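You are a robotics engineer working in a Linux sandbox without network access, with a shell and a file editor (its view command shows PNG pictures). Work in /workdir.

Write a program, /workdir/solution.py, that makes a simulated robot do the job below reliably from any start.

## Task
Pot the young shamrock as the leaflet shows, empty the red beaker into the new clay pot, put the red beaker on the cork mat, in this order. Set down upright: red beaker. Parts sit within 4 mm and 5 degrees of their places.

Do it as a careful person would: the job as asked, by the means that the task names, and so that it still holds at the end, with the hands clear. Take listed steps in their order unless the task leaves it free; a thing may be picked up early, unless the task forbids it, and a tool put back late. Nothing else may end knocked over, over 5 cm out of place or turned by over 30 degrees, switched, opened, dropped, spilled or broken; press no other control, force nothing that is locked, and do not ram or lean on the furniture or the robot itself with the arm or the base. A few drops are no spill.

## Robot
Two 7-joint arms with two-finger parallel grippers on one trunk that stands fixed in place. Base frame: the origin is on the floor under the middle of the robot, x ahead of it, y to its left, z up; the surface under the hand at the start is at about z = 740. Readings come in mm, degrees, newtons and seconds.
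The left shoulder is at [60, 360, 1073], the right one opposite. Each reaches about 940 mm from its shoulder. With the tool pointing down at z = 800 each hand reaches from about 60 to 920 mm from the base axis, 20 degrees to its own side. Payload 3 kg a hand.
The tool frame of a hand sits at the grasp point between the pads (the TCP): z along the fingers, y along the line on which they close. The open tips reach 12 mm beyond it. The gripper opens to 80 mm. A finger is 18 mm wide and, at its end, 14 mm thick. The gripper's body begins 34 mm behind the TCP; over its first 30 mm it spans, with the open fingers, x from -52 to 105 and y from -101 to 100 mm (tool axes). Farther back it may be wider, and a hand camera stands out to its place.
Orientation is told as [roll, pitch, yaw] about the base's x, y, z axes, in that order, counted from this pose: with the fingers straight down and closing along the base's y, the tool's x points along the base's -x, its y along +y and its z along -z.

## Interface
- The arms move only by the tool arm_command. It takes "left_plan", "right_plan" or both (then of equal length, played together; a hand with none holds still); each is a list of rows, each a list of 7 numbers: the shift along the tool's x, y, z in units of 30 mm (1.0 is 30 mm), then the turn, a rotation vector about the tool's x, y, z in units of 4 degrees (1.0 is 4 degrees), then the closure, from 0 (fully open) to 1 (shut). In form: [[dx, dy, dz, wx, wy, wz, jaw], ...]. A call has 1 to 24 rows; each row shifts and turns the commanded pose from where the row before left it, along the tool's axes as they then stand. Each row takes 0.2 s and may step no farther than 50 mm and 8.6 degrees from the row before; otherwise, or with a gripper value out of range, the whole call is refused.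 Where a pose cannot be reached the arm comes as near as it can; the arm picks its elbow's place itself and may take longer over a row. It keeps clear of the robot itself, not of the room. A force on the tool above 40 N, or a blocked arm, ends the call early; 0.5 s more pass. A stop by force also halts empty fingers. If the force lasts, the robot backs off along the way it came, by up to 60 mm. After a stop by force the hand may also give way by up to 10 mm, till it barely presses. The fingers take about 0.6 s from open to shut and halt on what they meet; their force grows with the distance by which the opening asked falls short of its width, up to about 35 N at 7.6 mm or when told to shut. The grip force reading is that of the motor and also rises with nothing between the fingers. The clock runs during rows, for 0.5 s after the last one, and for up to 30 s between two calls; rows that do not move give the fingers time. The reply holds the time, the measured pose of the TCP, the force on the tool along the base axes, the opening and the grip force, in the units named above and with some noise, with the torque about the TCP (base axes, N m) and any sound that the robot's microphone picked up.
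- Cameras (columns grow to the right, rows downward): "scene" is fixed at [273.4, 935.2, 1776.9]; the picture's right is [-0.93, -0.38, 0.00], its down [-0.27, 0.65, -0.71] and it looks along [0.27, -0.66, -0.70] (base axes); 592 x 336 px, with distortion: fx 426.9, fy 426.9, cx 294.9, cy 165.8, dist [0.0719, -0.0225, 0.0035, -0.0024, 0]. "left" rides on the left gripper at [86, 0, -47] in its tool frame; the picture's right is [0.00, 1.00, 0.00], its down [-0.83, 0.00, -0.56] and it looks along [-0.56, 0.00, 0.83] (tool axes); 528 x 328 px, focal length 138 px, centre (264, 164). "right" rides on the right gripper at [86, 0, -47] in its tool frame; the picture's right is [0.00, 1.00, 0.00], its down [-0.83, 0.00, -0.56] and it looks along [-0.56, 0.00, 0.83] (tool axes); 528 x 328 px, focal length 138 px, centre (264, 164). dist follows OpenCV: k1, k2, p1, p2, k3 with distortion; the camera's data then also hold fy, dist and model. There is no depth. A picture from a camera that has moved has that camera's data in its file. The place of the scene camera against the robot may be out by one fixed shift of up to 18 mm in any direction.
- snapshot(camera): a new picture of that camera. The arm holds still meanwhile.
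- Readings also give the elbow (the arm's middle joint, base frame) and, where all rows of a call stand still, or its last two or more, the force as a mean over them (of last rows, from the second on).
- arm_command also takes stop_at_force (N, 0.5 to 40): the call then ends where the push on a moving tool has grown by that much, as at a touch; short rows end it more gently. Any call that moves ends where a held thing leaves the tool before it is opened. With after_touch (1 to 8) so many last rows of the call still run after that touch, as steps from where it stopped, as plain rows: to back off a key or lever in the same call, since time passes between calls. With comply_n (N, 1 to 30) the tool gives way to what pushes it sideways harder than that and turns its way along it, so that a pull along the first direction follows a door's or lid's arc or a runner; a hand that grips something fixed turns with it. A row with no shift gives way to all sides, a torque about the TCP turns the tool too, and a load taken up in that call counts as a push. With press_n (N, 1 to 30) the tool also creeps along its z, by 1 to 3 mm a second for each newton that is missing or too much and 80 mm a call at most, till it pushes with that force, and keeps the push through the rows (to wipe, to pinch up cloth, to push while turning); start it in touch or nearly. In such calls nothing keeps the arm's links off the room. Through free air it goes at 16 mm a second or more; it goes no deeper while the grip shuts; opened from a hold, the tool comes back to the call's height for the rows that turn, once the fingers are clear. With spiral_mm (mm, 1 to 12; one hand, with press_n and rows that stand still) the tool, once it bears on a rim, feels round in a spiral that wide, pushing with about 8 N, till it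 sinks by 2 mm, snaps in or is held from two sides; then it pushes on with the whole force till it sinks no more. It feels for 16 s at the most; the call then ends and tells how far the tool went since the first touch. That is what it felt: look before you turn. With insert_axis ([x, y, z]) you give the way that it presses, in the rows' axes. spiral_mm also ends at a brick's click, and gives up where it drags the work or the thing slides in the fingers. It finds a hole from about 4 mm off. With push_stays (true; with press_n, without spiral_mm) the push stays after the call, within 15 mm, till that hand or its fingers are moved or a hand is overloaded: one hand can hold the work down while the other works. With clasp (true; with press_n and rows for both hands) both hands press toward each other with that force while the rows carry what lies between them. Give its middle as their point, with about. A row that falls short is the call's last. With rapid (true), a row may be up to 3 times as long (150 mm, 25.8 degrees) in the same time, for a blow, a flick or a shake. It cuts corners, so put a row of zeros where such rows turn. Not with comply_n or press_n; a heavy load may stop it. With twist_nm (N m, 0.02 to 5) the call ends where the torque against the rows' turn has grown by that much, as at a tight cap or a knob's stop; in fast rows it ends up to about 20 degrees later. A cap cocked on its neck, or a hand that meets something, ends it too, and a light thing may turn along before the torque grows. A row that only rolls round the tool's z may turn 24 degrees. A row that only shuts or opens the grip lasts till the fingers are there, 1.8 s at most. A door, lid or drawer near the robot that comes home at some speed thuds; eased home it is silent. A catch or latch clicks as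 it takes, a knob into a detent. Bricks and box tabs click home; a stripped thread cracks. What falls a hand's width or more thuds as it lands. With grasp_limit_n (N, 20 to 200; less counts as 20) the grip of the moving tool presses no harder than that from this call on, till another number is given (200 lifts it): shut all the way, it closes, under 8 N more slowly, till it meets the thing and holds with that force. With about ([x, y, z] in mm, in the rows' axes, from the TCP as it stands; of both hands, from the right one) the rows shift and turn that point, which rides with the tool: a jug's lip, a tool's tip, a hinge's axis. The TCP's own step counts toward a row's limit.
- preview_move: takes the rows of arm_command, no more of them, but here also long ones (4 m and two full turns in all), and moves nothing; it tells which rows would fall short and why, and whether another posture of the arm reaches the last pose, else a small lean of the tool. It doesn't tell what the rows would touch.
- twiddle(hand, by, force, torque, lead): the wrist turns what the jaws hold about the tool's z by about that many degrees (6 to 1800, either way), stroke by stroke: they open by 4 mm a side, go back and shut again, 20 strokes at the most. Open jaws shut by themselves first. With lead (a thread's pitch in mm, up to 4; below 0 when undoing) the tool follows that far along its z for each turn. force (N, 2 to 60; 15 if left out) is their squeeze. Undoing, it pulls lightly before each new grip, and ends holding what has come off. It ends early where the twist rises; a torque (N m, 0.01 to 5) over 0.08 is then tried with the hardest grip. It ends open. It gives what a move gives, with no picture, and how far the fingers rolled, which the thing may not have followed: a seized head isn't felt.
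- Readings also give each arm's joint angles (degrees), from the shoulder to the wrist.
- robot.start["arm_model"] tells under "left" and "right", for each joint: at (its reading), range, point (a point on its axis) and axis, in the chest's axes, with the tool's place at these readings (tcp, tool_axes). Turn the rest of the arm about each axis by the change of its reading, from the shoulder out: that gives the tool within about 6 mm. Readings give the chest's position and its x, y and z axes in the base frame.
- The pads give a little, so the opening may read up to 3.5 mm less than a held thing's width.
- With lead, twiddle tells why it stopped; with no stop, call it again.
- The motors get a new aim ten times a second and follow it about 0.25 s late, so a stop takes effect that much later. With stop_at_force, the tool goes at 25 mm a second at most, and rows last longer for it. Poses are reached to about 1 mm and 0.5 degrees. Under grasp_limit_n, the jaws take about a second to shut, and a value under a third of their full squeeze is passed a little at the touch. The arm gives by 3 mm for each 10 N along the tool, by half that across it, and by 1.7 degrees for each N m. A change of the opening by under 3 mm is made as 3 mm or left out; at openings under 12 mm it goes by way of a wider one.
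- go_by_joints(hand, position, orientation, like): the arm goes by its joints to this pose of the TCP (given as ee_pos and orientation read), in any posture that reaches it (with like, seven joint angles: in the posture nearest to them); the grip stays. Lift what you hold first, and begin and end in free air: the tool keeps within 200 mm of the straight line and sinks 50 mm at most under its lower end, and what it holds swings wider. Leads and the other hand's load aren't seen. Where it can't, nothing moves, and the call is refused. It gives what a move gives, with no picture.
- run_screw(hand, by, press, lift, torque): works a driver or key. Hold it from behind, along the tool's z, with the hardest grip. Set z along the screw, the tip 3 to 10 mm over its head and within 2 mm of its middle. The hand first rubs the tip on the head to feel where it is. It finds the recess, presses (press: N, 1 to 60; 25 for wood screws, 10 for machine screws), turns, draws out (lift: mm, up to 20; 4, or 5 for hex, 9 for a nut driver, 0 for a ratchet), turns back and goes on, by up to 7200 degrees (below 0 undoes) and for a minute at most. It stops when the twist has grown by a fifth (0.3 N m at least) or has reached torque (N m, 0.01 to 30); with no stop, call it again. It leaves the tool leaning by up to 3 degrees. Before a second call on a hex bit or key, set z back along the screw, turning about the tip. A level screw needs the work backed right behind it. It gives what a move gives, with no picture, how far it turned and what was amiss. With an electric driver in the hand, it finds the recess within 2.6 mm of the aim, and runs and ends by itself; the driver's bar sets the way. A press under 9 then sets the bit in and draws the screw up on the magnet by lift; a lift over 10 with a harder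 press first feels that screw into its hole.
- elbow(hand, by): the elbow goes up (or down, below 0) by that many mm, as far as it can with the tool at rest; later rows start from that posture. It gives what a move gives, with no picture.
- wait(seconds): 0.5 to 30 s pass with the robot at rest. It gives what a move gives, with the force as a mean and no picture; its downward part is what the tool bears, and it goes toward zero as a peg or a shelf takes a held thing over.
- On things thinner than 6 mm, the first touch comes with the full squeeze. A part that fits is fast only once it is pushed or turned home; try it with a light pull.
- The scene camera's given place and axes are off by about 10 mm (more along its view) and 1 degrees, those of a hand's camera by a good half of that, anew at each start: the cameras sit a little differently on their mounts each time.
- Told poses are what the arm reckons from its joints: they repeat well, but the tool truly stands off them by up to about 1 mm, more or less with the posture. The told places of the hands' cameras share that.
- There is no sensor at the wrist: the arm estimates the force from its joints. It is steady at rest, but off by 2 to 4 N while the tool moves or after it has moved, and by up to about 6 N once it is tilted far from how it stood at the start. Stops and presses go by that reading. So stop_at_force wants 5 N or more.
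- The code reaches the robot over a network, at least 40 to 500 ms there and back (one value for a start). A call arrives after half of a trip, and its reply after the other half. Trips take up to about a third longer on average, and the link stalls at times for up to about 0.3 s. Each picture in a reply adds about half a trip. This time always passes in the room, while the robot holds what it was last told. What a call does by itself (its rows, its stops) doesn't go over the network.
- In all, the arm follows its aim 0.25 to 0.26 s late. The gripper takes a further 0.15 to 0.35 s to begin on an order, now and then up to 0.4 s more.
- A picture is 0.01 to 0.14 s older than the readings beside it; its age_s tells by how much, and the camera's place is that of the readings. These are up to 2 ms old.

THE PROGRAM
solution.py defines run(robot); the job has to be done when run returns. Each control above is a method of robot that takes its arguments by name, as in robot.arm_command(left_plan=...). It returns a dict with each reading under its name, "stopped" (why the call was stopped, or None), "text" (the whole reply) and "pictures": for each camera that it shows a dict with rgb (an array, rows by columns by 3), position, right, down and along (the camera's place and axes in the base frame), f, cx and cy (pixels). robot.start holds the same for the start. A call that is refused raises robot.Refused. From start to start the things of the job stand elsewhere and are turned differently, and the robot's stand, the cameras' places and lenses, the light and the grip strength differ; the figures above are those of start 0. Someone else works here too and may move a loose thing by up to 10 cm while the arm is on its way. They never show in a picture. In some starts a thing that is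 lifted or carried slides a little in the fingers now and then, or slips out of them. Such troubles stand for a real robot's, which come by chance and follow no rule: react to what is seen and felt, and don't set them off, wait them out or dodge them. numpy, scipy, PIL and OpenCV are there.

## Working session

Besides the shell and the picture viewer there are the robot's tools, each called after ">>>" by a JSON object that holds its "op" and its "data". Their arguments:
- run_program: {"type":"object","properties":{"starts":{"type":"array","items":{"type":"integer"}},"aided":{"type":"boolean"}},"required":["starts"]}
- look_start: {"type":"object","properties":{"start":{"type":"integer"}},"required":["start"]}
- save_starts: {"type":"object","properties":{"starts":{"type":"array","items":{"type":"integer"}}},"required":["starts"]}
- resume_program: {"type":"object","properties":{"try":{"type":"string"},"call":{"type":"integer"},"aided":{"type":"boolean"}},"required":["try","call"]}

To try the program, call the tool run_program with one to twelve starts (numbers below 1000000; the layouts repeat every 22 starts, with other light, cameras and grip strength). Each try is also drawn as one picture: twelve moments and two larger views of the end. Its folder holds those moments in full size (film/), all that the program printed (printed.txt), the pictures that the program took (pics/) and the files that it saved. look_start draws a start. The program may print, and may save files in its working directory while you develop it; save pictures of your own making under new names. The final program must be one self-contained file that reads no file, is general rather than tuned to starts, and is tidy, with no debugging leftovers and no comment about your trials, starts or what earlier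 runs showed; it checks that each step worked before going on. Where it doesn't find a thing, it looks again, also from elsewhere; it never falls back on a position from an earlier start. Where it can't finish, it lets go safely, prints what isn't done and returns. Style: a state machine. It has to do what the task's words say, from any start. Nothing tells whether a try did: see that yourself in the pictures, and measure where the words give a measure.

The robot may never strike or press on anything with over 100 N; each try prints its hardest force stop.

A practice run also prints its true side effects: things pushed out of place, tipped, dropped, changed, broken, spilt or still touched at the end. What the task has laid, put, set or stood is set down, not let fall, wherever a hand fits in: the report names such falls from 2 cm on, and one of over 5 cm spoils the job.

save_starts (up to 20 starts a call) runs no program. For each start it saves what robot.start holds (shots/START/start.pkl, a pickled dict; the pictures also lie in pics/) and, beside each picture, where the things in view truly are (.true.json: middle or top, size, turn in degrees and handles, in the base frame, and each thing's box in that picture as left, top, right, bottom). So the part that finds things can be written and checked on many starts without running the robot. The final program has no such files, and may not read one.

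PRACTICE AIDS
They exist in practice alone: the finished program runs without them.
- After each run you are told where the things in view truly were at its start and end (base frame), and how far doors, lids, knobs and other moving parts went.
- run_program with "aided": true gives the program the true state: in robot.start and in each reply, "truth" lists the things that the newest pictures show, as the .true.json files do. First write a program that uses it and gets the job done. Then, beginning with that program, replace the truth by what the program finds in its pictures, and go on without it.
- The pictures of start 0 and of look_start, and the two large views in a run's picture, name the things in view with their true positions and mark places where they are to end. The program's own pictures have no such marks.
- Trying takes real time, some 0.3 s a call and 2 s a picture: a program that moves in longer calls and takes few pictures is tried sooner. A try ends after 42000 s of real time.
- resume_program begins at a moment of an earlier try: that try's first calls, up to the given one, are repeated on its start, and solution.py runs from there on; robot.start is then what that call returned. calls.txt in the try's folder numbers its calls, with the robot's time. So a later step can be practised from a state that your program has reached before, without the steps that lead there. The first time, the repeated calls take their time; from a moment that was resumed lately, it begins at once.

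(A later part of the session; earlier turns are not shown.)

View /workdir/tmp/a.png

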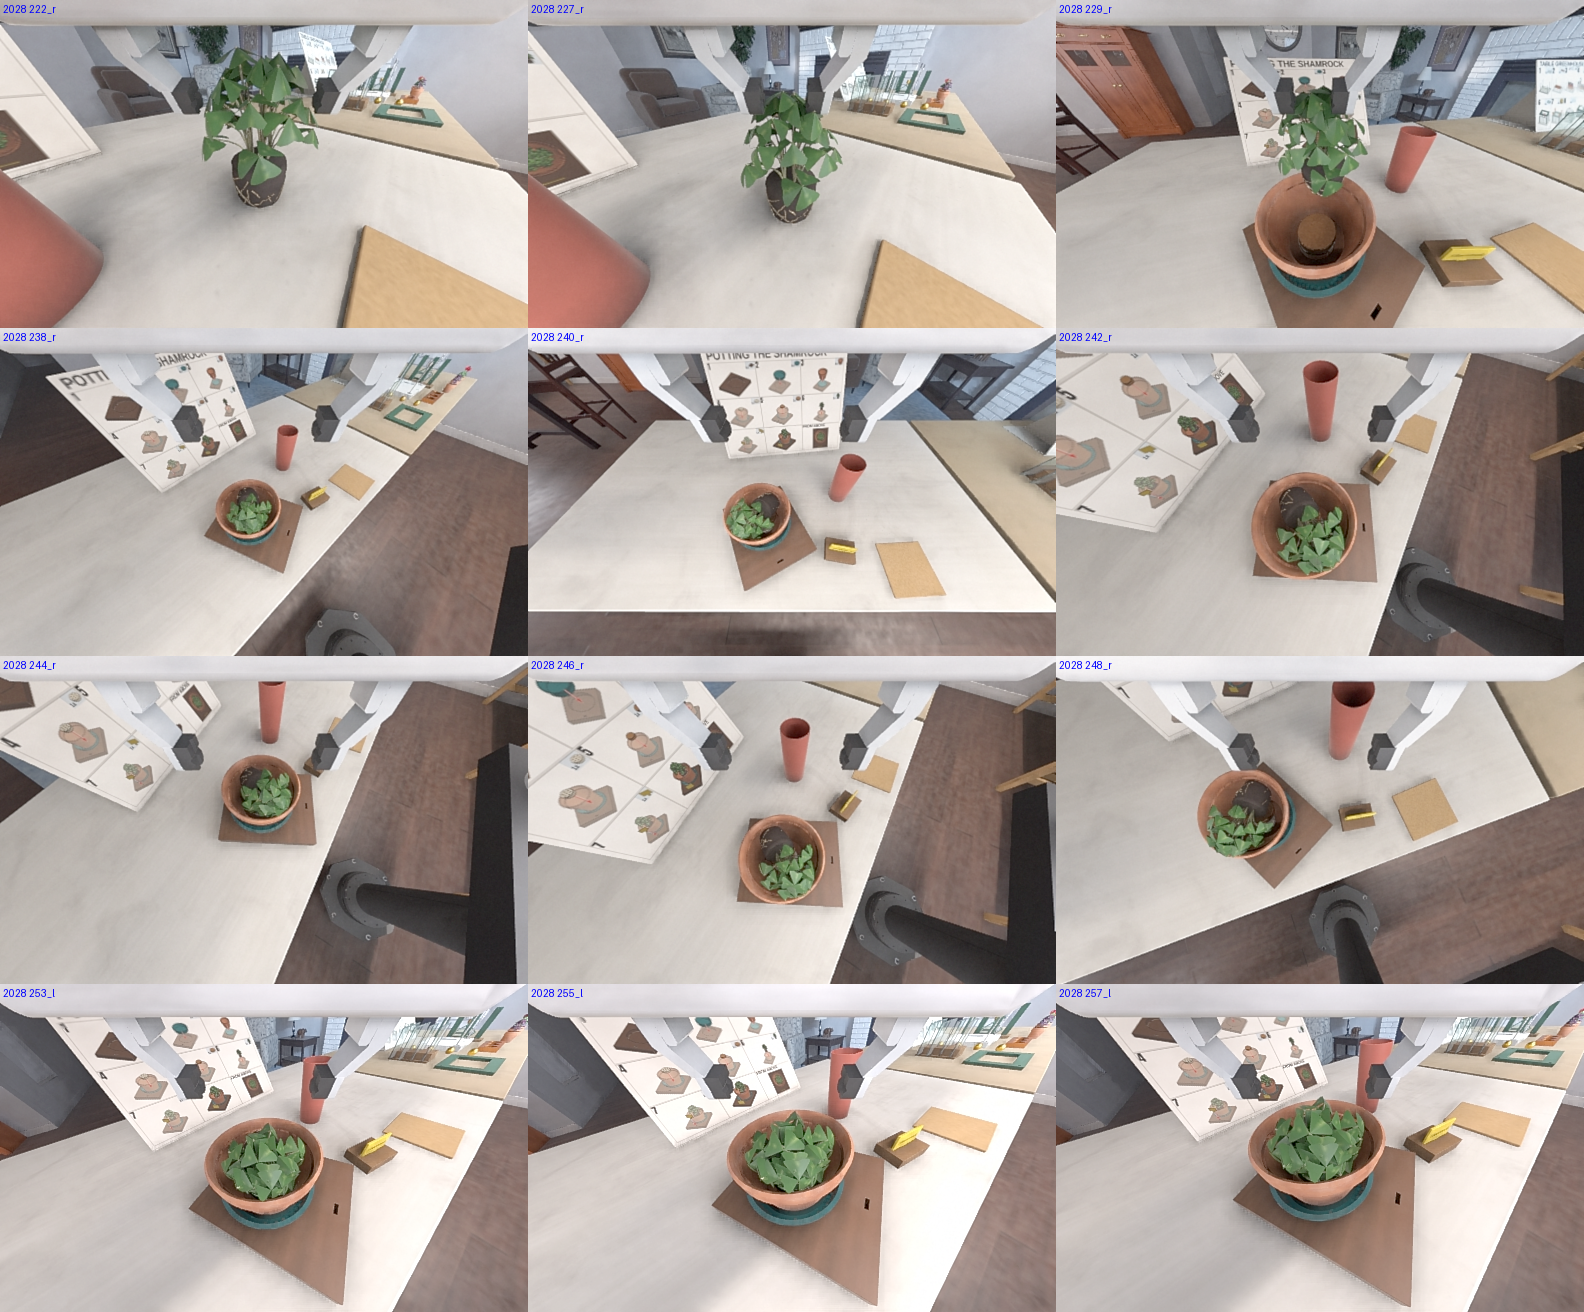

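```bash
cd /workdir; ls; wc -l src/*; cat src/50_job.py
```

```text
__pycache__
build.sh
bundle.py
carve.py
carve2.py
debug_tail.py
ed.py
ev.py
kin.py
lg.py
lg.sh
lib0.py
measure.py
mkresume.py
pics
runs
search.py
shots
show.py
showlog.py
showlog2.py
sm.sh
solution.py
src
start0
tmp
tools.py
xl.sh
xp.sh
xr.sh
xw.sh
   107 src/00_head.py
   140 src/10_shapes.py
   184 src/20_arm.py
   441 src/30_eyes.py
   463 src/40_planner.py
   619 src/50_job.py
  1954 total
# --------------------------------------------------------------------------------------------------------- job

STEPS = ("saucer", "pot", "drainage disc", "coir disc", "shamrock", "label", "soil", "soil", "beaker")

# What each part is aimed at while it is carried. The beaker hides its goals, so it goes by the last look at them.
BEARERS = {"saucer": ["stand"], "pot": ["stand", "saucer"], "drainage disc": ["stand", "pot"],
           "coir disc": ["stand", "pot"], "shamrock": ["stand", "pot"], "label": ["stand"], "soil": [], "beaker": []}

# How far a thing may sit from its place, how near those are brought that can be corrected, and in how many tries.
TOLERANCE, NEARLY, PATIENCE = 4.0, 20.0, 6
AIMS = {"saucer": 2.0, "pot": 2.2, "drainage disc": 2.5, "coir disc": 2.2, "shamrock": 2.0, "label": 2.5, "beaker": 3.0}

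# How far off its place a disc leaves no room for a nudge between itself and the wall, and may still lie in the pot.
CRAMPED, POTTED = 8.0, 50.0

# Where the left camera surveys the table from, with the hand's azimuth and lean; the right one mirrors it.
SURVEY = (((570, 330, 1080), 0, -8), ((700, 400, 1050), -80, -15), ((600, 60, 1080), -15, -15),
          ((720, -10, 1040), 75, -10), ((550, 200, 1010), -25, 12))
CLOSE_UPS = ((-50, 110, 180), (0, 0, 200), (-50, -110, 180))
PARKED = (430.0, 480.0, 1120.0)
LANDMARKS = ("saucer", "pot", "beaker", "stand", "mat")
TALL = ("saucer", "pot", "shamrock", "label", "beaker")

# The tool's axes that an empty hand may choose from.
STANCES = [leaning(azimuth, lean) for azimuth in range(0, 360, 20) for lean in (-28, -14, 0, 14)]

# Where the label's stem feels for its slot, along and across it.
DABS = ((0, 0), (0, 1.8), (0, -1.8), (0, 3.6), (0, -3.6), (2.5, 0), (-2.5, 0))

# The force that counts as a touch, and the darkness of soil.
TOUCH, SOIL = 7.0, 0.967


class Stuck(Exception):
    """The job cannot go on."""


class Job:
    """The state machine. Each state is a method that returns the next state."""

    def __init__(self, robot):
        self.robot, self.readings = robot, dict(robot.start)
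        self.arms = [Arm(robot, side, self.readings) for side in ("left", "right")]
        self.cameras = {arm: Camera() for arm in self.arms}
        self.world, self.ground, self.doubted = World(), None, set()
        self.todo, self.flaws, self.jolted = list(STEPS), [], False
        self.tries, self.alarms, self.stumbles, self.pours = Counter(), Counter(), 0, []
        self.arm = self.name = self.transfer = self.handling = self.asides = self.held = self.delivery = None

    def run(self):
        state = self.survey
        try:
            while state:
                state = state()
        except (Stuck, self.robot.Refused) as reason:
            print("Stopped:", reason)
            self.give_up()
        for arm in self.arms:
            self.park(arm)
        for line in self.flaws + [step + ": not done" for step in dict.fromkeys(self.todo)]:
            print(line)

    # States

    def survey(self):
        """Look over the table with both hands, calibrate their cameras and find every thing."""
        views = self.sweep()
        for camera in self.cameras.values():
            camera.white = learn_white([view for view in views if view.camera is camera])
        for name in LANDMARKS:
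            self.world[name] = search(name, views, self.world, margin=12)[0]
        fit(views, self.world, dict.fromkeys(LANDMARKS, RESTING), (8, 6, 4, 3, 2, 1.5), tuple(self.cameras.values()))
        missing = [name for name in [*SEARCHES, "drainage disc"] if name != "block" and not self.find(name, views)]
        for name in missing:
            self.world.pop(name, None)
        for name in missing:
            if name != "leaflet" and not self.seek(name):
                raise Stuck("cannot find the " + name)
        turns = [self.world["stand"] @ upright(yaw=yaw) for yaw in (0, 180)]
        self.world["stand"] = max(turns, key=lambda pose: darkness(views, self.world, apply(pose, SLOT[None])))
        self.ground = cv2.convexHull(np.vstack([apply(pose, SHAPES[name].skin)[:, :2]
                                                for name, pose in self.world.items()]).astype(np.float32))
        if not self.examine("shamrock"):
            self.doubted.add("shamrock")
        return self.locate

    def locate(self):
        """Find again whatever is not where it was thought to be; what bears other things comes first."""
        while self.doubted:
            name = min(self.doubted, key=list(SHAPES).index)
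            stacked = name in ("pot", *DISCS) and name in self.stack()
            if not (stacked and self.examine(name, "stand") or self.seek(name)):
                raise Stuck("cannot find the " + name)
            self.doubted.remove(name)
        return self.judge

    def judge(self):
        """A step is done when its thing has been seen in its place; one that is nearly there is tried again.

        After the shamrock has fallen on the pot, it is stood aside while the parts below its place are checked.
        """
        step, miss = self.todo[0], self.miss()
        final = miss < NEARLY and self.tries[step] >= PATIENCE
        if miss < (TOLERANCE if final else AIMS.get(step, TOLERANCE)):
            self.todo.pop(0)
        elif final:
            self.flaws.append("%s: %.0f mm off its place" % (self.todo.pop(0), miss))
        elif self.jolted and POTTED < miss < np.inf:
            self.todo[:0] = "pot", "coir disc"
        else:
            return self.choose
        self.jolted = False
        return self.proceed

    def proceed(self):
        """Turn to the next step. A part that is in the stack already is measured afresh."""
        if not self.todo or self.todo[0] not in self.stack():
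            return self.choose if self.todo else self.review
        self.doubted.add(self.todo[0])
        return self.locate

    def choose(self):
        """Plan the next transfer: the next step itself, or one that makes room for it."""
        step = self.todo[0]
        self.tries[step] += 1
        if self.tries[step] > 2 * PATIENCE:
            raise Stuck("too many tries at the " + step)
        if step == "saucer" and self.miss() < NEARLY:
            return self.press
        name, goals = self.task()
        self.transfer = self.plan(name, goals) or self.miss() > TOLERANCE and self.plan(name, goals, daring=True)
        if not self.transfer:
            if self.miss() > NEARLY:
                raise Stuck("no way to handle the " + step)
            self.tries[step] = PATIENCE
            return self.judge
        self.arm, self.name = self.transfer.arm, self.transfer.name
        self.asides = None if self.transfer.goals is goals else self.transfer.goals
        self.world[self.name], self.handling = self.transfer.start, handling_of(self.name, self.world)
        return self.approach

    def approach(self):
        """Bring the open jaws round the thing by stages, looking at each whether it is still there."""
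        arm, name, grip = self.arm, self.name, self.transfer.grip
        before, opening = backed(grip, STANDOFF), self.handling.gap
        rise = max(0.0, SHAPES[name].height + 12 - apply(before, gripper_points(opening))[:, 2].min())
        rise, up = (30.0, self.world[name][2, :3]) if toppled(name, self.world) else (rise, UP)
        stages = densified([shifted(before, up * rise), before, grip][int(rise < 5):], step=30)
        if not self.travel(arm, self.world[name] @ stages[0], self.transfer.joints, opening):
            return self.recover
        for stage in [*stages[1:], grip]:
            view = self.look(arm)
            self.watch(view)
            if (self.doubted or not self.confirm(name, view, faint=stage is grip)
                    or not arm.follow([self.world[name] @ stage], step=10, stop_at_force=TOUCH)):
                return self.recover
        return self.grasp

    def grasp(self):
        """Close the jaws and lift; their opening and the camera tell whether the thing is held."""
        arm, handling = self.arm, self.handling
        arm.set_jaws(0, grasp_limit_n=handling.squeeze)
        if not handling.widths[0] < arm.opening < handling.widths[1]:
            return self.recover
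        self.held = inverse(arm.pose) @ self.world[self.name] @ frame(UP * -SQUEEZED * (handling is RIGHTING))
        self.stumbles = 0
        if arm.follow([shifted(arm.pose, UP * 24)], step=8) and self.weigh_up(self.look(arm)):
            return self.carry
        return self.recover

    def carry(self):
        """Take the thing to just above its goal, and correct that by sight until both agree."""
        arm, name = self.arm, self.name
        bearers = BEARERS[self.todo[0]] if self.asides is None else ["block"] * (name == "label")
        for looks in range(6):
            if self.todo[0] == "soil" and self.asides is None and self.slid():
                return self.divert
            start = arm.pose @ self.held
            goals = self.task()[1] if self.asides is None else self.asides
            self.delivery = plan_delivery(arm, name, start, goals, self.world)
            if not self.delivery:
                return self.divert
            if not arm.follow(self.delivery.path @ inverse(self.held), step=25, turn=5):
                return self.recover
            end = self.delivery.path[-1]
            distance, angle = apart(start, shifted(end, UP * (start - end)[2, 3]))
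            if looks == 5 or looks and distance < 2.5 and angle < 2:
                uses = {"label": self.nudge, "pot": self.dump, "beaker": self.pour}
                return self.set_down if goals.shape[1] == 1 else uses[name]
            view = self.look(arm)
            if not self.weigh_up(view):
                return self.recover
            if not all(self.confirm(bearer, view) for bearer in bearers):
                if not self.seek(bearers[0]):
                    self.doubted.add(bearers[0])
                    return self.divert
                if "block" in bearers or name == "saucer" and not self.workable():
                    return self.divert

    def divert(self):
        """Head for a free spot: the thing has served its turn, or this grip will not do for its goal."""
        self.stumbles += 1
        self.asides = self.free_places()
        return self.carry if self.stumbles <= 6 else self.recover

    def press(self):
        """Jiggle the saucer home with the fingertips. One that is wedged aslant looks shifted toward its high side."""
        saucer = self.world["saucer"] = upright(*place_of(self.world["saucer"])[:2], self.seat()[2, 3])
        above = place_of(saucer) + 34 * heading(bearing(place_of(saucer - self.seat()))) + UP * 22
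        if self.go_to(np.array([backed(frame(above, axes), 12) for axes in STANCES]), opening=4):
            self.arm.follow([shifted(self.arm.pose, UP * -24)], step=1.5, stop_at_force=TOUCH)
            self.arm.follow([shifted(self.arm.pose, UP * -8)], step=0.6, shake=4.0)
            self.arm.follow([shifted(self.arm.pose, UP * STANDOFF)], step=10)
        self.name, self.asides = "saucer", None
        self.tries["saucer"] += PATIENCE // 2
        return self.check

    def nudge(self):
        """Lower the label's stem behind a disc, push, and draw back the same way."""
        arm = self.arm
        above, behind, home = np.array([self.delivery.path[-1], *self.delivery.goal]) @ inverse(self.held)
        if arm.follow([behind], step=5, stop_at_force=TOUCH):
            arm.follow([home], step=1)
            arm.follow([behind], step=2)
        self.doubted.add(self.todo[0])
        return self.divert if arm.follow([above], step=10) else self.recover

    def dump(self):
        """Shake the discs out of the pot onto the table, and start afresh from the pot."""
        tools = self.delivery.goal @ inverse(self.held)
        dumped = (self.arm.follow(tools[:-2], step=15, turn=4) and self.arm.follow(tools[-2:], linger=10, shake=4.0)
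                  and self.arm.follow(shifted(tools[::-1], UP * 60), step=15, turn=4))
        for disc in DISCS[:DISCS.index(self.todo[0]) + 1]:
            self.world[disc] = upright(*place_of(self.delivery.goal[0])[:2], TABLE)
            self.doubted.add(disc)
        self.todo, self.asides = list(STEPS[STEPS.index("pot"):]), None
        self.tries = Counter(dump=self.tries["dump"] + 1)
        return self.carry if dumped else self.recover

    def pour(self):
        """Tip the beaker slowly, shaking it, with its lip between the leaves and the rim, and right it again.

        A tipped beaker may slide toward the leaves, so it goes by short moves and is measured after each.
        """
        def move(poses, **options):
            return self.arm.follow(poses @ inverse(self.held), **options) and self.weigh_up(self.look(self.arm))

        goal, first = self.delivery.goal, len(LEAD_IN)
        legs = goal[first + 1:HALF + 1 if self.todo[1] == "soil" else None].reshape(-1, LEG // 2, 4, 4)
        poured = (move(goal[:first], step=15, turn=4) and move(goal[first:first + 1], step=5, turn=1.5)
                  and all(move(leg, linger=3.4, shake=4.5) for leg in legs))
        if poured:
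            self.robot.wait(seconds=1.0)
            self.todo.pop(0)
            self.pours.append(goal)
        reached = np.argmin([apart(self.arm.pose @ self.held, pose)[1] for pose in goal])
        # The way back needs only one pass along the rim. An empty beaker takes it higher up, clear of the heap.
        swept = STAGES[reached::-1, 3] < 1
        back = goal[reached::-1][~swept | np.logical_and.accumulate(swept)]
        rise = 0 if self.todo[0] == "soil" else 40
        return self.carry if move(shifted(back, UP * rise), step=10, turn=3.5) and poured else self.recover

    def set_down(self):
        """Lower the thing until it rests, let go and draw back."""
        arm, name, goal = self.arm, self.name, self.delivery.goal[0]
        level = (self.seat() if self.asides is None else self.asides[0, 0])[2, 3]
        overshoot = 1.5 * (goal[2, 3] < level + 1 and name != "shamrock")
        tool, lying = goal @ inverse(self.held), goal[2, 2] < 0.5
        aim = self.feel_for_slot(tool) if name == "label" and not lying else tool
        if aim is not None:
            arm.follow([shifted(aim, UP * -overshoot)], step=5, stop_at_force=TOUCH)
        if not self.holding():
            return self.recover
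        if (arm.pose - tool)[2, 3] > (20 if name == "shamrock" else 4) and self.stumbles < 6:
            self.stumbles += 1
            arm.follow([shifted(arm.pose, UP * 20)], step=10)
< truncated lines 317-387 >
...abel", nudgings(step, self.world[step], self.seat())
        return step, seatings(step, self.seat())

    def plan(self, name, goals, daring=False):
        """A transfer toward the goals.

        An awkward stand is moved first, what has toppled is stood aside, and a disc that defies nudges is dumped.
        """
        step, arms, world, ground = self.todo[0], self.arms, self.world, self.ground
        for arm in arms:
            arm.daring = daring or handling_of(name, world) is RAISING
        awkward = step == "saucer" and self.tries[step] < PATIENCE and not self.workable()
        astray = step in DISCS and TOLERANCE < self.miss() < POTTED and self.tries["dump"] < 3
        stubborn = astray and (self.miss() > CRAMPED or self.tries[step] >= PATIENCE)
        loose = [thing for thing in reversed(self.todo) if thing not in ("soil", "label")]
        if self.jolted or toppled(name, world):
            return plan_step(arms, name, free_placings(arms, name, world, ground, True), world, ground, [*loose, name])
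        return (awkward and plan_stand(arms, world, ground)
                or stubborn and plan_dump(arms, world, ground)
                or plan_step(arms, name, goals, world, ground, loose)
                or astray and not stubborn and plan_dump(arms, world, ground))

    def free_places(self):
        """The goals of putting the held thing aside."""
        world = self.world.moved(self.name, self.arm.pose @ self.held)
        return free_placings([self.arm], self.name, world, self.ground, self.handling is RAISING)

    # Looking

    def look(self, arm):
        picture = self.robot.snapshot(camera=arm.side)["pictures"][arm.side]
        load = World({self.name: arm.pose @ self.held} if self.held is not None and arm is self.arm else {})
        return View(picture, self.cameras[arm], arm.pose, arm.opening, load)

    def sweep(self):
        """Pictures of the whole table."""
        views = []
        for arm in self.arms:
            for eye, azimuth, lean in SURVEY:
                axes = leaning(azimuth * arm.outward, lean)
                tool = frame(np.multiply(eye, (1, arm.outward, 1)) - axes @ LENS, axes)
                self.travel(arm, tool, arm.chain.solve(tool[None])[0][0])
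                views.append(self.look(arm))
        return views

    def look_from(self, eye, target):
        """A picture from a given place, as a list that is empty if no hand gets there."""
        tools = [frame(eye - axes @ LENS, axes) for axes in STANCES if (axes @ GAZE) @ unit(target - eye) > 0.925]
        return [self.look(self.arm)] if self.go_to(np.array(tools)) else []

    def find(self, name, views, region=TABLE_REGION, base=TABLE):
        """Search the views for a thing that stands at some height. True if it is found."""
        if name == "drainage disc":
            result = fit_holes(views, region, frame(UP * base))
            found = result.support > 0.65
        else:
            pose, score = search(name, views, self.world, LEAFLET_REGION if name == "leaflet" else region, base)
            pose = shifted(pose, UP * LABEL_RISE * (name == "label" and base == TABLE))
            result = fit(views, self.world.moved(name, pose), {name: RESTING})[name]
            found = score > 0.3 and (result.support > SURE or name in ("shamrock", "leaflet"))
        if found:
            self.note(name, result.pose)
        return found

    def note(self, name, pose):
        """Enter a thing's new pose, and take along what it bears or belongs to."""
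        if name in ("stand", "block") and name in self.world:
            pose = pose @ upright(yaw=180 * (abs(wrapped(yaw_of(pose) - yaw_of(self.world[name]))) > 90))
        if name in ROUND and name in self.world:
            pose = pose @ upright(yaw=yaw_of(self.world[name]) - yaw_of(pose))
        if name in self.world and "stand" in self.world and name in (stack := self.stack()):
            change = pose @ inverse(self.world[name])
            self.world.update({part: change @ self.world[part] for part in stack[stack.index(name):]})
        if name == "label" and (name not in self.world or apart(self.world[name], self.world["block"])[0] < 10):
            pose = pose @ upright(yaw=180 * (yaw_of(pose) > 0))
            self.world["block"] = shifted(pose, UP * -LABEL_RISE)
        self.world[name] = pose

    def confirm(self, name, view, faint=False):
        """False if a view shows that a thing is not where it is thought to be; else its pose is refined."""
        result = measure(name, view, self.world.without(*view.load))
        if result.count < FEW or toppled(name, self.world) or name == "shamrock" and result.pose[2, 3] > TABLE + 20:
            return True
        near = np.linalg.norm(place_of(result.pose - self.world[name])) < 7
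        if near and result.support > (0.7 if name == "stand" else SURE):
            # Seen at a slant, holes tell too little of their distance to go by.
            self.note(name, self.world[name] if name == "drainage disc" else result.pose)
            return True
        return near and faint and result.support > GONE or not self.alarm(name)

    def alarm(self, name):
        """Whether to heed a view that misses a thing: one found again and again in one step is just hard to see."""
        self.alarms[len(self.todo), name] += 1
        return self.alarms[len(self.todo), name] <= 2

    def watch(self, view):
        """Doubt the tall things on the table that a view shows to be gone."""
        for name in set(TALL) & set(self.world) - {self.name, *self.stack()}:
            if np.linalg.norm(place_of(self.world[name]) - view.eye) < 400:
                result = fit_leaves(view, self.world) if name == "shamrock" else measure(name, view, self.world)
                if result.count >= FEW and result.support < GONE and self.alarm(name):
                    self.doubted.add(name)

    def examine(self, name, *bearers):
        """Measure a thing, and those that bear it, from close above; the list of views is empty if it is not there."""
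        _, across, axis, foot = self.world[name][:3].T
        eye = foot + (axis * FOLIAGE_EYE if name == "shamrock" else UP * (SHAPES[name].height + 190))
        for view in self.look_from(eye - 130 * across * (name == "label"), foot):
            self.watch(view)
            self.doubted.update(bearer for bearer in bearers if not self.confirm(bearer, view))
            result = (fit_foliage(view, self.world[name]) if name == "shamrock"
                      else measure(name, view, self.world, RESTING))
            if result.support > SURE:
                self.note(name, result.pose)
                return [view]
        return []

    def seek(self, name):
        """Look for a thing round its last place, then all over the table. True if it is found."""
        def found(views, region, base=TABLE):
            if name not in LYING:
                return self.inspect(name, views, region) if name in ROUND else self.find(name, views, region, base)
            standing = self.find(name, views, region, base) and self.examine(name)
            if base == TABLE:
                return standing or self.inspect(name, views, region)
            # Higher up, it stands straight only in its seat.
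            return standing and name in self.stack()

        if name in self.world:
            views, last = [], self.world[name]
            for side in (1, -1):
                views += self.look_round(place_of(last), side)
                familiar = views and name != "shamrock" and (name not in ROUND or name in self.stack())
                result = familiar and measure(name, views[-1], self.world)
                if result and result.count >= FEW and result.support > 0.75:
                    # A glance past a load is too coarse for small corrections.
                    if self.held is None or np.linalg.norm(place_of(result.pose - last)) > 5:
                        self.note(name, result.pose)
                    return True
            if views and (last[2, 3] > TABLE + 3 and found(views, surroundings(last, 140), last[2, 3])
                          or found(views, surroundings(last, 240))):
                return True
        return self.held is None and found(self.sweep(), TABLE_REGION)

    def inspect(self, name, views, region):
        """Look from three sides at the likeliest place of a thing that may have fallen. True if it is there."""
        place = place_of(fit_holes(views, region, frame(UP * TABLE)).pose if name == "drainage disc"
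                         else search(name, views, World(), region)[0])
        views = [view for eye in CLOSE_UPS for view in self.look_from(place + eye + UP * SHAPES[name].height, place)]
        rest = self.world.without(name, *self.doubted)
        fitter = {"shamrock": fit_toppled, "label": fit_label}.get(name, partial(fit_fallen, name))
        result = views and fitter(views, rest, place)
        if not result or result.support <= 0.65:
            return False
        self.note(name, result.pose)
        # A shamrock that only leans is taken by a tuft, so its turn has to be known as well.
        return name != "shamrock" or handling_of(name, self.world) is RIGHTING or self.examine(name)

    def look_round(self, target, side):
        """A picture of a place from one side, as a list that is empty if no hand gets there."""
        if self.held is None:
            return self.look_from(target + (-130, 70 * side, 320), target)
        arm = self.arm
        delivery = plan_peek(arm, self.name, arm.pose @ self.held, target, side, self.world)
        return [self.look(arm)] if delivery and arm.follow(delivery.path @ inverse(self.held)) else []

    def weigh_up(self, view):
        """Measure how the thing sits in the hand. False if it is not there."""
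        name, handling = self.name, self.handling
        if not self.holding() or handling is RIGHTING:
            return self.holding()
        # The shamrock hangs loosely, and stands up on its foot again when it is let go.
        pivot = view.load[name] if name == "shamrock" else view.tool
        result = fit_brim(view) if name == "beaker" else measure(name, view, view.load, handling.play, pivot)
        # The label may be seen at so flat an angle that only a clear slide tells more than the grip does.
        if result.support > SURE and (name != "label" or apart(result.pose, view.load[name])[0] > 3):
            unturned = frame(place_of(result.pose), view.load[name][:3, :3])
            self.held = inverse(view.tool) @ (unturned if name == "shamrock" else result.pose)
        return True

    def slid(self):
        """Whether the thing has moved far from where it was gripped."""
        return apart(self.held, inverse(self.transfer.grip))[0] > 4

    # Moving

    def go_to(self, tools, opening=80):
        """Take either empty hand to one of some poses. True if one got there."""
        for arm in sorted(self.arms, key=lambda arm: (arm is not self.arm, -arm.outward * tools[0, 1, 3])):
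            choice = plan_pose(arm, tools, opening, self.world)
            if choice and self.travel(arm, *choice, opening):
                return True
        return False

    def travel(self, arm, tool, joints, opening=80):
        """Take an empty hand to a pose, straight if that is free and else from above. True if it got there."""
        for other in self.arms:
            if other is not arm:
                self.park(other)
        self.arm, arm.closure = arm, 1 - opening / 80
        way = densified([arm.pose, tool])
        posture = passable(arm, arm.joints, way, self.world)
        if (posture is None or posture_change(posture, joints) > 0.8
                or self.world.clearance(way, gripper_points(80), 40.0).min() < 25):
            high = aloft(tool)
            arm.follow([aloft(arm.pose)])
            posture = passable(arm, joints, [tool, high], World())
            if posture is None or not arm.swing(high, posture):
                return False
            return arm.follow([shifted(tool, UP * min(90, (high - tool)[2, 3]))]) and arm.follow(
                [tool], step=8, stop_at_force=TOUCH)
        return arm.follow([tool], step=45, turn=8)

    def feel_for_slot(self, tool):
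        """Dab the label's stem round its slot. The tool's goal, moved over to where the stem went in; or None."""
        arm = self.arm
        for dab in DABS:
            aim = shifted(tool, self.delivery.goal[0, :3, :2] @ dab)
            arm.follow([shifted(aim, UP * 18)], step=5)
            arm.follow([shifted(aim, UP * 8)], step=1.5, stop_at_force=TOUCH - 1)
            if not self.holding() or (arm.pose - tool)[2, 3] < 11:
                return shifted(tool, place_of(arm.pose - tool) * (1, 1, 0))
            arm.follow([shifted(arm.pose, UP * 5)], step=5)
        return None

    def park(self, arm):
        tool = frame(np.multiply(PARKED, (1, arm.outward, 1)), POINTING_DOWN)
        if apart(arm.pose, tool)[0] > 20:
            arm.follow([aloft(arm.pose)])
            arm.swing(tool, arm.chain.solve(tool[None])[0][0])

    def release(self):
        """Open the jaws and draw back. Leaves that are wedged on a finger keep the jaws apart, and are shaken off."""
        arm, gripped = self.arm, self.arm.closure == 1
        for opening in self.handling.release if gripped else ():
            arm.set_jaws(opening)
        self.held = None
        arm.follow([backed(arm.pose, STANDOFF)], step=10)
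        for _ in range(8 if gripped and self.handling is RIGHTING else 0):
            arm.set_jaws(0)
            wedged = arm.opening > 10
            arm.set_jaws(80)
            if not wedged:
                break
            arm.follow([arm.pose], linger=8, shake=15.0)

    def let_go(self):
        """Lower whatever is still held until it rests or the open hand would fit no deeper, and release it."""
        arm, name = self.arm, self.name
        if self.held is not None:
            load = arm.pose @ self.held
            self.world[name] = self.world.settled(name, load)
            if self.holding():
                way = densified([arm.pose, shifted(arm.pose, UP * (self.world[name] - load)[2, 3])], step=3)
                gaps = self.world.without(name).clearance(way, gripper_points(self.handling.release[-1]))
                arm.follow([way[np.append(gaps[1:] < 1, True).argmax()]], step=5, stop_at_force=TOUCH)
        self.release()

    def holding(self):
        return self.held is not None and not self.arm.slipped and self.arm.opening > self.handling.widths[0] - 2

    def give_up(self):
        """Put whatever is still held down on a free spot."""
        if self.holding():
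            load = self.arm.pose @ self.held
            delivery = plan_delivery(self.arm, self.name, load, self.free_places(), self.world)
            if delivery:
                self.arm.follow(delivery.path @ inverse(self.held))
            self.let_go()


def run(robot):
    Job(robot).run()
```

```bash
cd /workdir; sed -n 225,305p src/50_job.py; cat src/20_arm.py
```

```text
        self.doubted.add(self.todo[0])
        return self.divert if arm.follow([above], step=10) else self.recover

    def dump(self):
        """Shake the discs out of the pot onto the table, and start afresh from the pot."""
        tools = self.delivery.goal @ inverse(self.held)
        dumped = (self.arm.follow(tools[:-2], step=15, turn=4) and self.arm.follow(tools[-2:], linger=10, shake=4.0)
                  and self.arm.follow(shifted(tools[::-1], UP * 60), step=15, turn=4))
        for disc in DISCS[:DISCS.index(self.todo[0]) + 1]:
            self.world[disc] = upright(*place_of(self.delivery.goal[0])[:2], TABLE)
            self.doubted.add(disc)
        self.todo, self.asides = list(STEPS[STEPS.index("pot"):]), None
        self.tries = Counter(dump=self.tries["dump"] + 1)
        return self.carry if dumped else self.recover

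    def pour(self):
        """Tip the beaker slowly, shaking it, with its lip between the leaves and the rim, and right it again.

        A tipped beaker may slide toward the leaves, so it goes by short moves and is measured after each.
        """
        def move(poses, **options):
            return self.arm.follow(poses @ inverse(self.held), **options) and self.weigh_up(self.look(self.arm))

        goal, first = self.delivery.goal, len(LEAD_IN)
        legs = goal[first + 1:HALF + 1 if self.todo[1] == "soil" else None].reshape(-1, LEG // 2, 4, 4)
        poured = (move(goal[:first], step=15, turn=4) and move(goal[first:first + 1], step=5, turn=1.5)
                  and all(move(leg, linger=3.4, shake=4.5) for leg in legs))
        if poured:
            self.robot.wait(seconds=1.0)
            self.todo.pop(0)
            self.pours.append(goal)
        reached = np.argmin([apart(self.arm.pose @ self.held, pose)[1] for pose in goal])
        # The way back needs only one pass along the rim. An empty beaker takes it higher up, clear of the heap.
        swept = STAGES[reached::-1, 3] < 1
        back = goal[reached::-1][~swept | np.logical_and.accumulate(swept)]
        rise = 0 if self.todo[0] == "soil" else 40
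        return self.carry if move(shifted(back, UP * rise), step=10, turn=3.5) and poured else self.recover

    def set_down(self):
        """Lower the thing until it rests, let go and draw back."""
        arm, name, goal = self.arm, self.name, self.delivery.goal[0]
        level = (self.seat() if self.asides is None else self.asides[0, 0])[2, 3]
        overshoot = 1.5 * (goal[2, 3] < level + 1 and name != "shamrock")
        tool, lying = goal @ inverse(self.held), goal[2, 2] < 0.5
        aim = self.feel_for_slot(tool) if name == "label" and not lying else tool
        if aim is not None:
            arm.follow([shifted(aim, UP * -overshoot)], step=5, stop_at_force=TOUCH)
        if not self.holding():
            return self.recover
        if (arm.pose - tool)[2, 3] > (20 if name == "shamrock" else 4) and self.stumbles < 6:
            self.stumbles += 1
            arm.follow([shifted(arm.pose, UP * 20)], step=10)
            return self.carry
        self.world[name] = upright(*place_of(goal)[:2], level, yaw_of(goal))
        self.release()
        if lying:
            self.doubted.add(name)
        return self.locate if lying else self.check

    def check(self):
        """Measure where the thing has come to rest. The floor of the beaker shows red if the soil is out."""
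        bearers = [] if self.asides is not None else ["mat" if self.name == "beaker" else "stand"]
        views = self.examine(self.name, *bearers)
        if not views:
            self.doubted.add(self.name)
        elif self.todo == ["beaker"] and darkness(views, self.world, apply(self.world["beaker"], ring(12, 6))) > SOIL:
            if len(self.pours) < 3:
                self.todo.insert(0, "soil")
            else:
                self.flaws.append("soil: some seems to be left in the beaker")
        return self.locate

    def recover(self):
        """A move was cut short. With the thing still in hand, find another way; else draw back and look again."""
        if self.holding():
            self.stumbles += 1
            if self.stumbles < 6:
                return self.carry if self.stumbles < 3 else self.divert
        dropped = self.held is not None and self.name == self.todo[0] == "shamrock"
        self.let_go()
        self.jolted |= dropped and self.miss() < 2 * SHAPES["pot"].radius
# -------------------------------------------------------------------------------------------------------- arms

# How far the wrist lies behind the TCP, how far it gets from the shoulder, and how much room it needs below.
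HAND, REACH, WRIST = 207.0, 810.0, 62.0

# Balls that fill the forearm: their offsets from the wrist, sideways and toward the elbow, and their radii.
FOREARM = ((-8, 0, 55), (35, 0, 56), (80, 0, 59), (85, 60, 46), (80, 120, 44), (50, 180, 55), (0, 220, 62),
           (0, 300, 65))


class Chain:
    """The kinematics of one arm, for many postures at once."""

    def __init__(self, model, chest, chest_axes):
        axes, origin = np.array(chest_axes, float).T, np.array(chest, float)
        self.at = np.radians(model["at"])
        self.low, self.high = np.radians(model["range"]).T
        self.points = np.array(model["point"]) @ axes.T + origin
        self.axes = unit(np.array(model["axis"]) @ axes.T)
        self.tool = frame(axes @ model["tcp"] + origin, axes @ np.array(model["tool_axes"]).T)
        self.cross = np.array([np.cross(np.eye(3), axis) for axis in self.axes])
        self.shoulder = self.points[0]
        self.outward = np.sign(self.shoulder[1])

    def forward(self, joints):
        """The tool's poses, and a point on each joint's axis with its direction."""
        count = len(joints)
        turned, moved = np.tile(np.eye(3), (count, 1, 1)), np.zeros((count, 3))
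        points, axes = np.empty((count, 7, 3)), np.empty((count, 7, 3))
        for j, cross in enumerate(self.cross):
            points[:, j], axes[:, j] = turned @ self.points[j] + moved, turned @ self.axes[j]
            angle = (joints[:, j] - self.at[j])[:, None, None]
            turned = turned @ (np.eye(3) + np.sin(angle) * cross + (1 - np.cos(angle)) * (cross @ cross))
            moved = points[:, j] - turned @ self.points[j]
        poses = np.tile(np.eye(4), (count, 1, 1))
        poses[:, :3, :3], poses[:, :3, 3] = turned, moved
        return poses @ self.tool, points, axes

    def converge(self, joints, goals, rounds, elbow_up):
        """Postures near the given ones that reach the goals, if asked with the elbow up, and whether they do."""
        joints = joints.copy()
        for left in range(rounds, -1, -1):
            poses, points, axes = self.forward(joints)
            twist = Rotation.from_matrix(goals[..., :3, :3] @ np.swapaxes(poses[:, :3, :3], 1, 2)).as_rotvec()
            error = np.hstack([(place_of(goals) - place_of(poses)) / 300, twist])
            size = np.linalg.norm(error, axis=1)
            if not left:
                return joints, size < 0.004
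            error *= np.minimum(1.0, 0.4 / np.maximum(size, 1e-9))[:, None]
            effect = np.concatenate([np.cross(axes, place_of(poses)[:, None] - points) / 300, axes], axis=2)
            drift = np.zeros_like(joints)
            drift[:, 2] = -0.2 * joints[:, 2] * (elbow_up and left > 2)
            error -= np.einsum("nj,njk->nk", drift, effect)
            normal = np.swapaxes(effect, 1, 2) @ effect + 1e-3 * np.eye(6)
            joints += drift + (effect @ np.linalg.solve(normal, error[..., None]))[..., 0]
            joints[:, :6] = np.clip(joints[:, :6], self.low[:6], self.high[:6])

    def strain(self, joints, caution):
        """How awkward postures are; infinite next to a joint's stop, a stretched elbow or a straight wrist."""
        room = np.degrees(np.minimum(joints - self.low, self.high - joints))
        room[:, 3] = np.minimum(room[:, 3], np.degrees(joints[:, 3]) - 32)
        room[:, 5] = np.minimum(room[:, 5], np.degrees(joints[:, 5]) - 8)
        return np.where(room.min(axis=1) > 7 * caution, ((14 / np.maximum(room, 1.0)) ** 2).sum(axis=1), np.inf)

    def solve(self, goals, caution=1.0):
        """The easiest posture for each goal, and its strain."""
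        wrists = np.radians([0.0, 100.0, -100.0])
        goals = np.repeat(goals, len(wrists), axis=0)
        reach = place_of(backed(goals, HAND)) - self.shoulder
        seeds = np.tile(np.radians([0.0, 20.0, 0.0, 95.0, 0.0, 85.0, 0.0]), (len(goals), 1))
        seeds[:, 0] = np.arctan2(reach[:, 1], reach[:, 0]) * self.axes[0, 2]
        seeds[:, 4] = np.resize(wrists, len(goals))
        poses, _, axes = self.forward(seeds)
        roll = np.swapaxes(poses[:, :3, :3], 1, 2) @ goals[:, :3, :3]
        sense = np.sum(axes[:, 6] * poses[:, :3, 2], axis=1)
        seeds[:, 6] = sense * np.arctan2(roll[:, 1, 0] - roll[:, 0, 1], roll[:, 0, 0] + roll[:, 1, 1])
        joints, reached = self.converge(seeds, goals, 24, elbow_up=True)
        joints[:, 6] = (joints[:, 6] - self.low[6]) % (2 * np.pi) + self.low[6]
        strain = np.where(reached, self.strain(joints, caution), np.inf).reshape(-1, len(wrists))
        best = strain.argmin(axis=1)
        each = np.arange(len(best))
        return joints.reshape(-1, len(wrists), 7)[each, best], strain[each, best]

    def clearance(self, joints, world):
        """The gap that wrist and forearm leave in each posture; the forearm joins the wrist from within."""
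        poses, points, axes = self.forward(joints)
        elbow, wrist, aside = points[:, 3], points[:, 5], -self.outward * axes[:, 5]
        back = axes[:, 4] * np.sign(np.sum(axes[:, 4] * (elbow - wrist), axis=1, keepdims=True))
        balls = [(place_of(backed(poses, depth)), radius) for depth, radius in ((150, 48), (HAND, 56), (245, 50))]
        balls += [(wrist + out * aside + up * back, radius) for out, up, radius in FOREARM]
        centres, radii = zip(*balls, (elbow, 65))
        return (world.distance(np.stack(centres, axis=1), 90.0) - radii).min(axis=1)

    def trace(self, joints, poses, caution):
        """The postures on a way through poses, with the least motion of the joints, and the worst strain on it."""
        postures, joints = [], joints[None]
        for pose in poses:
            joints, reached = self.converge(joints, pose, 5, elbow_up=False)
            if not reached[0]:
                return None, np.inf
            postures.append(joints[0])
        postures = np.array(postures)
        return postures, self.strain(postures, caution).max()


class Arm:
    """One arm with its gripper. Both arms share one dict that holds the newest readings."""

    def __init__(self, robot, side, readings):
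        self.robot, self.side, self.readings = robot, side, readings
        self.chain = Chain(readings["arm_model"][side], readings["chest position"], readings["chest axes"])
        self.outward = self.chain.outward
        self.closure, self.slipped, self.daring = 0.0, False, False

    def read(self, name):
        return self.readings[self.side + "_" + name]

    @property
    def pose(self):
        axes = Rotation.from_euler("xyz", self.read("orientation"), degrees=True).as_matrix() @ POINTING_DOWN
        return frame(self.read("ee_pos"), axes)

    @property
    def joints(self):
        return np.radians(self.read("joint angles"))

    @property
    def opening(self):
        return self.read("opening")

    @property
    def caution(self):
        """The share of its margins that a plan keeps: with a thing in hand or as a last resort, a tight way will do."""
        return 0.3 if self.closure == 1 or self.daring else 1.0

    def command(self, rows, **options):
        self.readings.update(self.robot.arm_command(**{self.side + "_plan": rows}, **options))
        self.slipped |= "left the tool" in str(self.readings["stopped"])

    def follow(self, poses, step=30.0, turn=6.0, linger=1e-3, shake=0.0, **options):
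        """Move through the poses, easing in and out. True if the tool got there.

        A row goes at most a step and a turn, and each leg lingers for at least so many rows. The tool may shake to
        and fro along its x on the way.
        """
        track = [self.pose] + list(poses)
        efforts = [max(*np.divide(apart(a, b), (step, turn)), linger) for a, b in zip(track, track[1:])]
        marks = np.concatenate([[0.0], np.cumsum(efforts)])
        calls = int(np.ceil(marks[-1] / 22))
        count = int(np.ceil(marks[-1] / calls + 1.6))
        pace = np.minimum(1.0, np.minimum(np.arange(1, count + 1), np.arange(count, 0, -1)) / 2.5)
        for call in range(calls):
            rows, last = [], self.pose
            for row, mark in enumerate((call + np.cumsum(pace) / pace.sum()) * marks[-1] / calls, 1):
                leg = min(np.searchsorted(marks, mark), len(efforts)) - 1
                pose = blend(track[leg], track[leg + 1], (mark - marks[leg]) / efforts[leg])
                pose = pose @ frame((shake * (-1) ** row * (row < count), 0.0, 0.0))
                shift = last[:3, :3].T @ (place_of(pose) - place_of(last))
                rows.append([*(shift / 30).tolist(), *(turn_between(last, pose) / 4).tolist(), self.closure])
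                last = pose
            self.command(rows, **options)
            distance, angle = apart(self.pose, last)
            if self.readings["stopped"] or distance > 5 or angle > 3:
                return False
        return True

    def swing(self, pose, joints):
        """Go by the joints to a pose, in the posture nearest to the given one. True if the tool got there."""
        angles = Rotation.from_matrix(pose[:3, :3] @ POINTING_DOWN).as_euler("xyz", degrees=True)
        try:
            self.readings.update(self.robot.go_by_joints(hand=self.side, position=place_of(pose).tolist(),
                                                         orientation=angles.tolist(),
                                                         like=np.degrees(joints).tolist()))
        except self.robot.Refused:
            return False
        distance, angle = apart(self.pose, pose)
        return distance < 8 and angle < 4

    def set_jaws(self, opening, **options):
        self.closure = float(np.clip(1 - opening / 80, 0.0, 1.0))
        self.command([[0.0] * 6 + [self.closure]], **options)
        self.slipped = False
```

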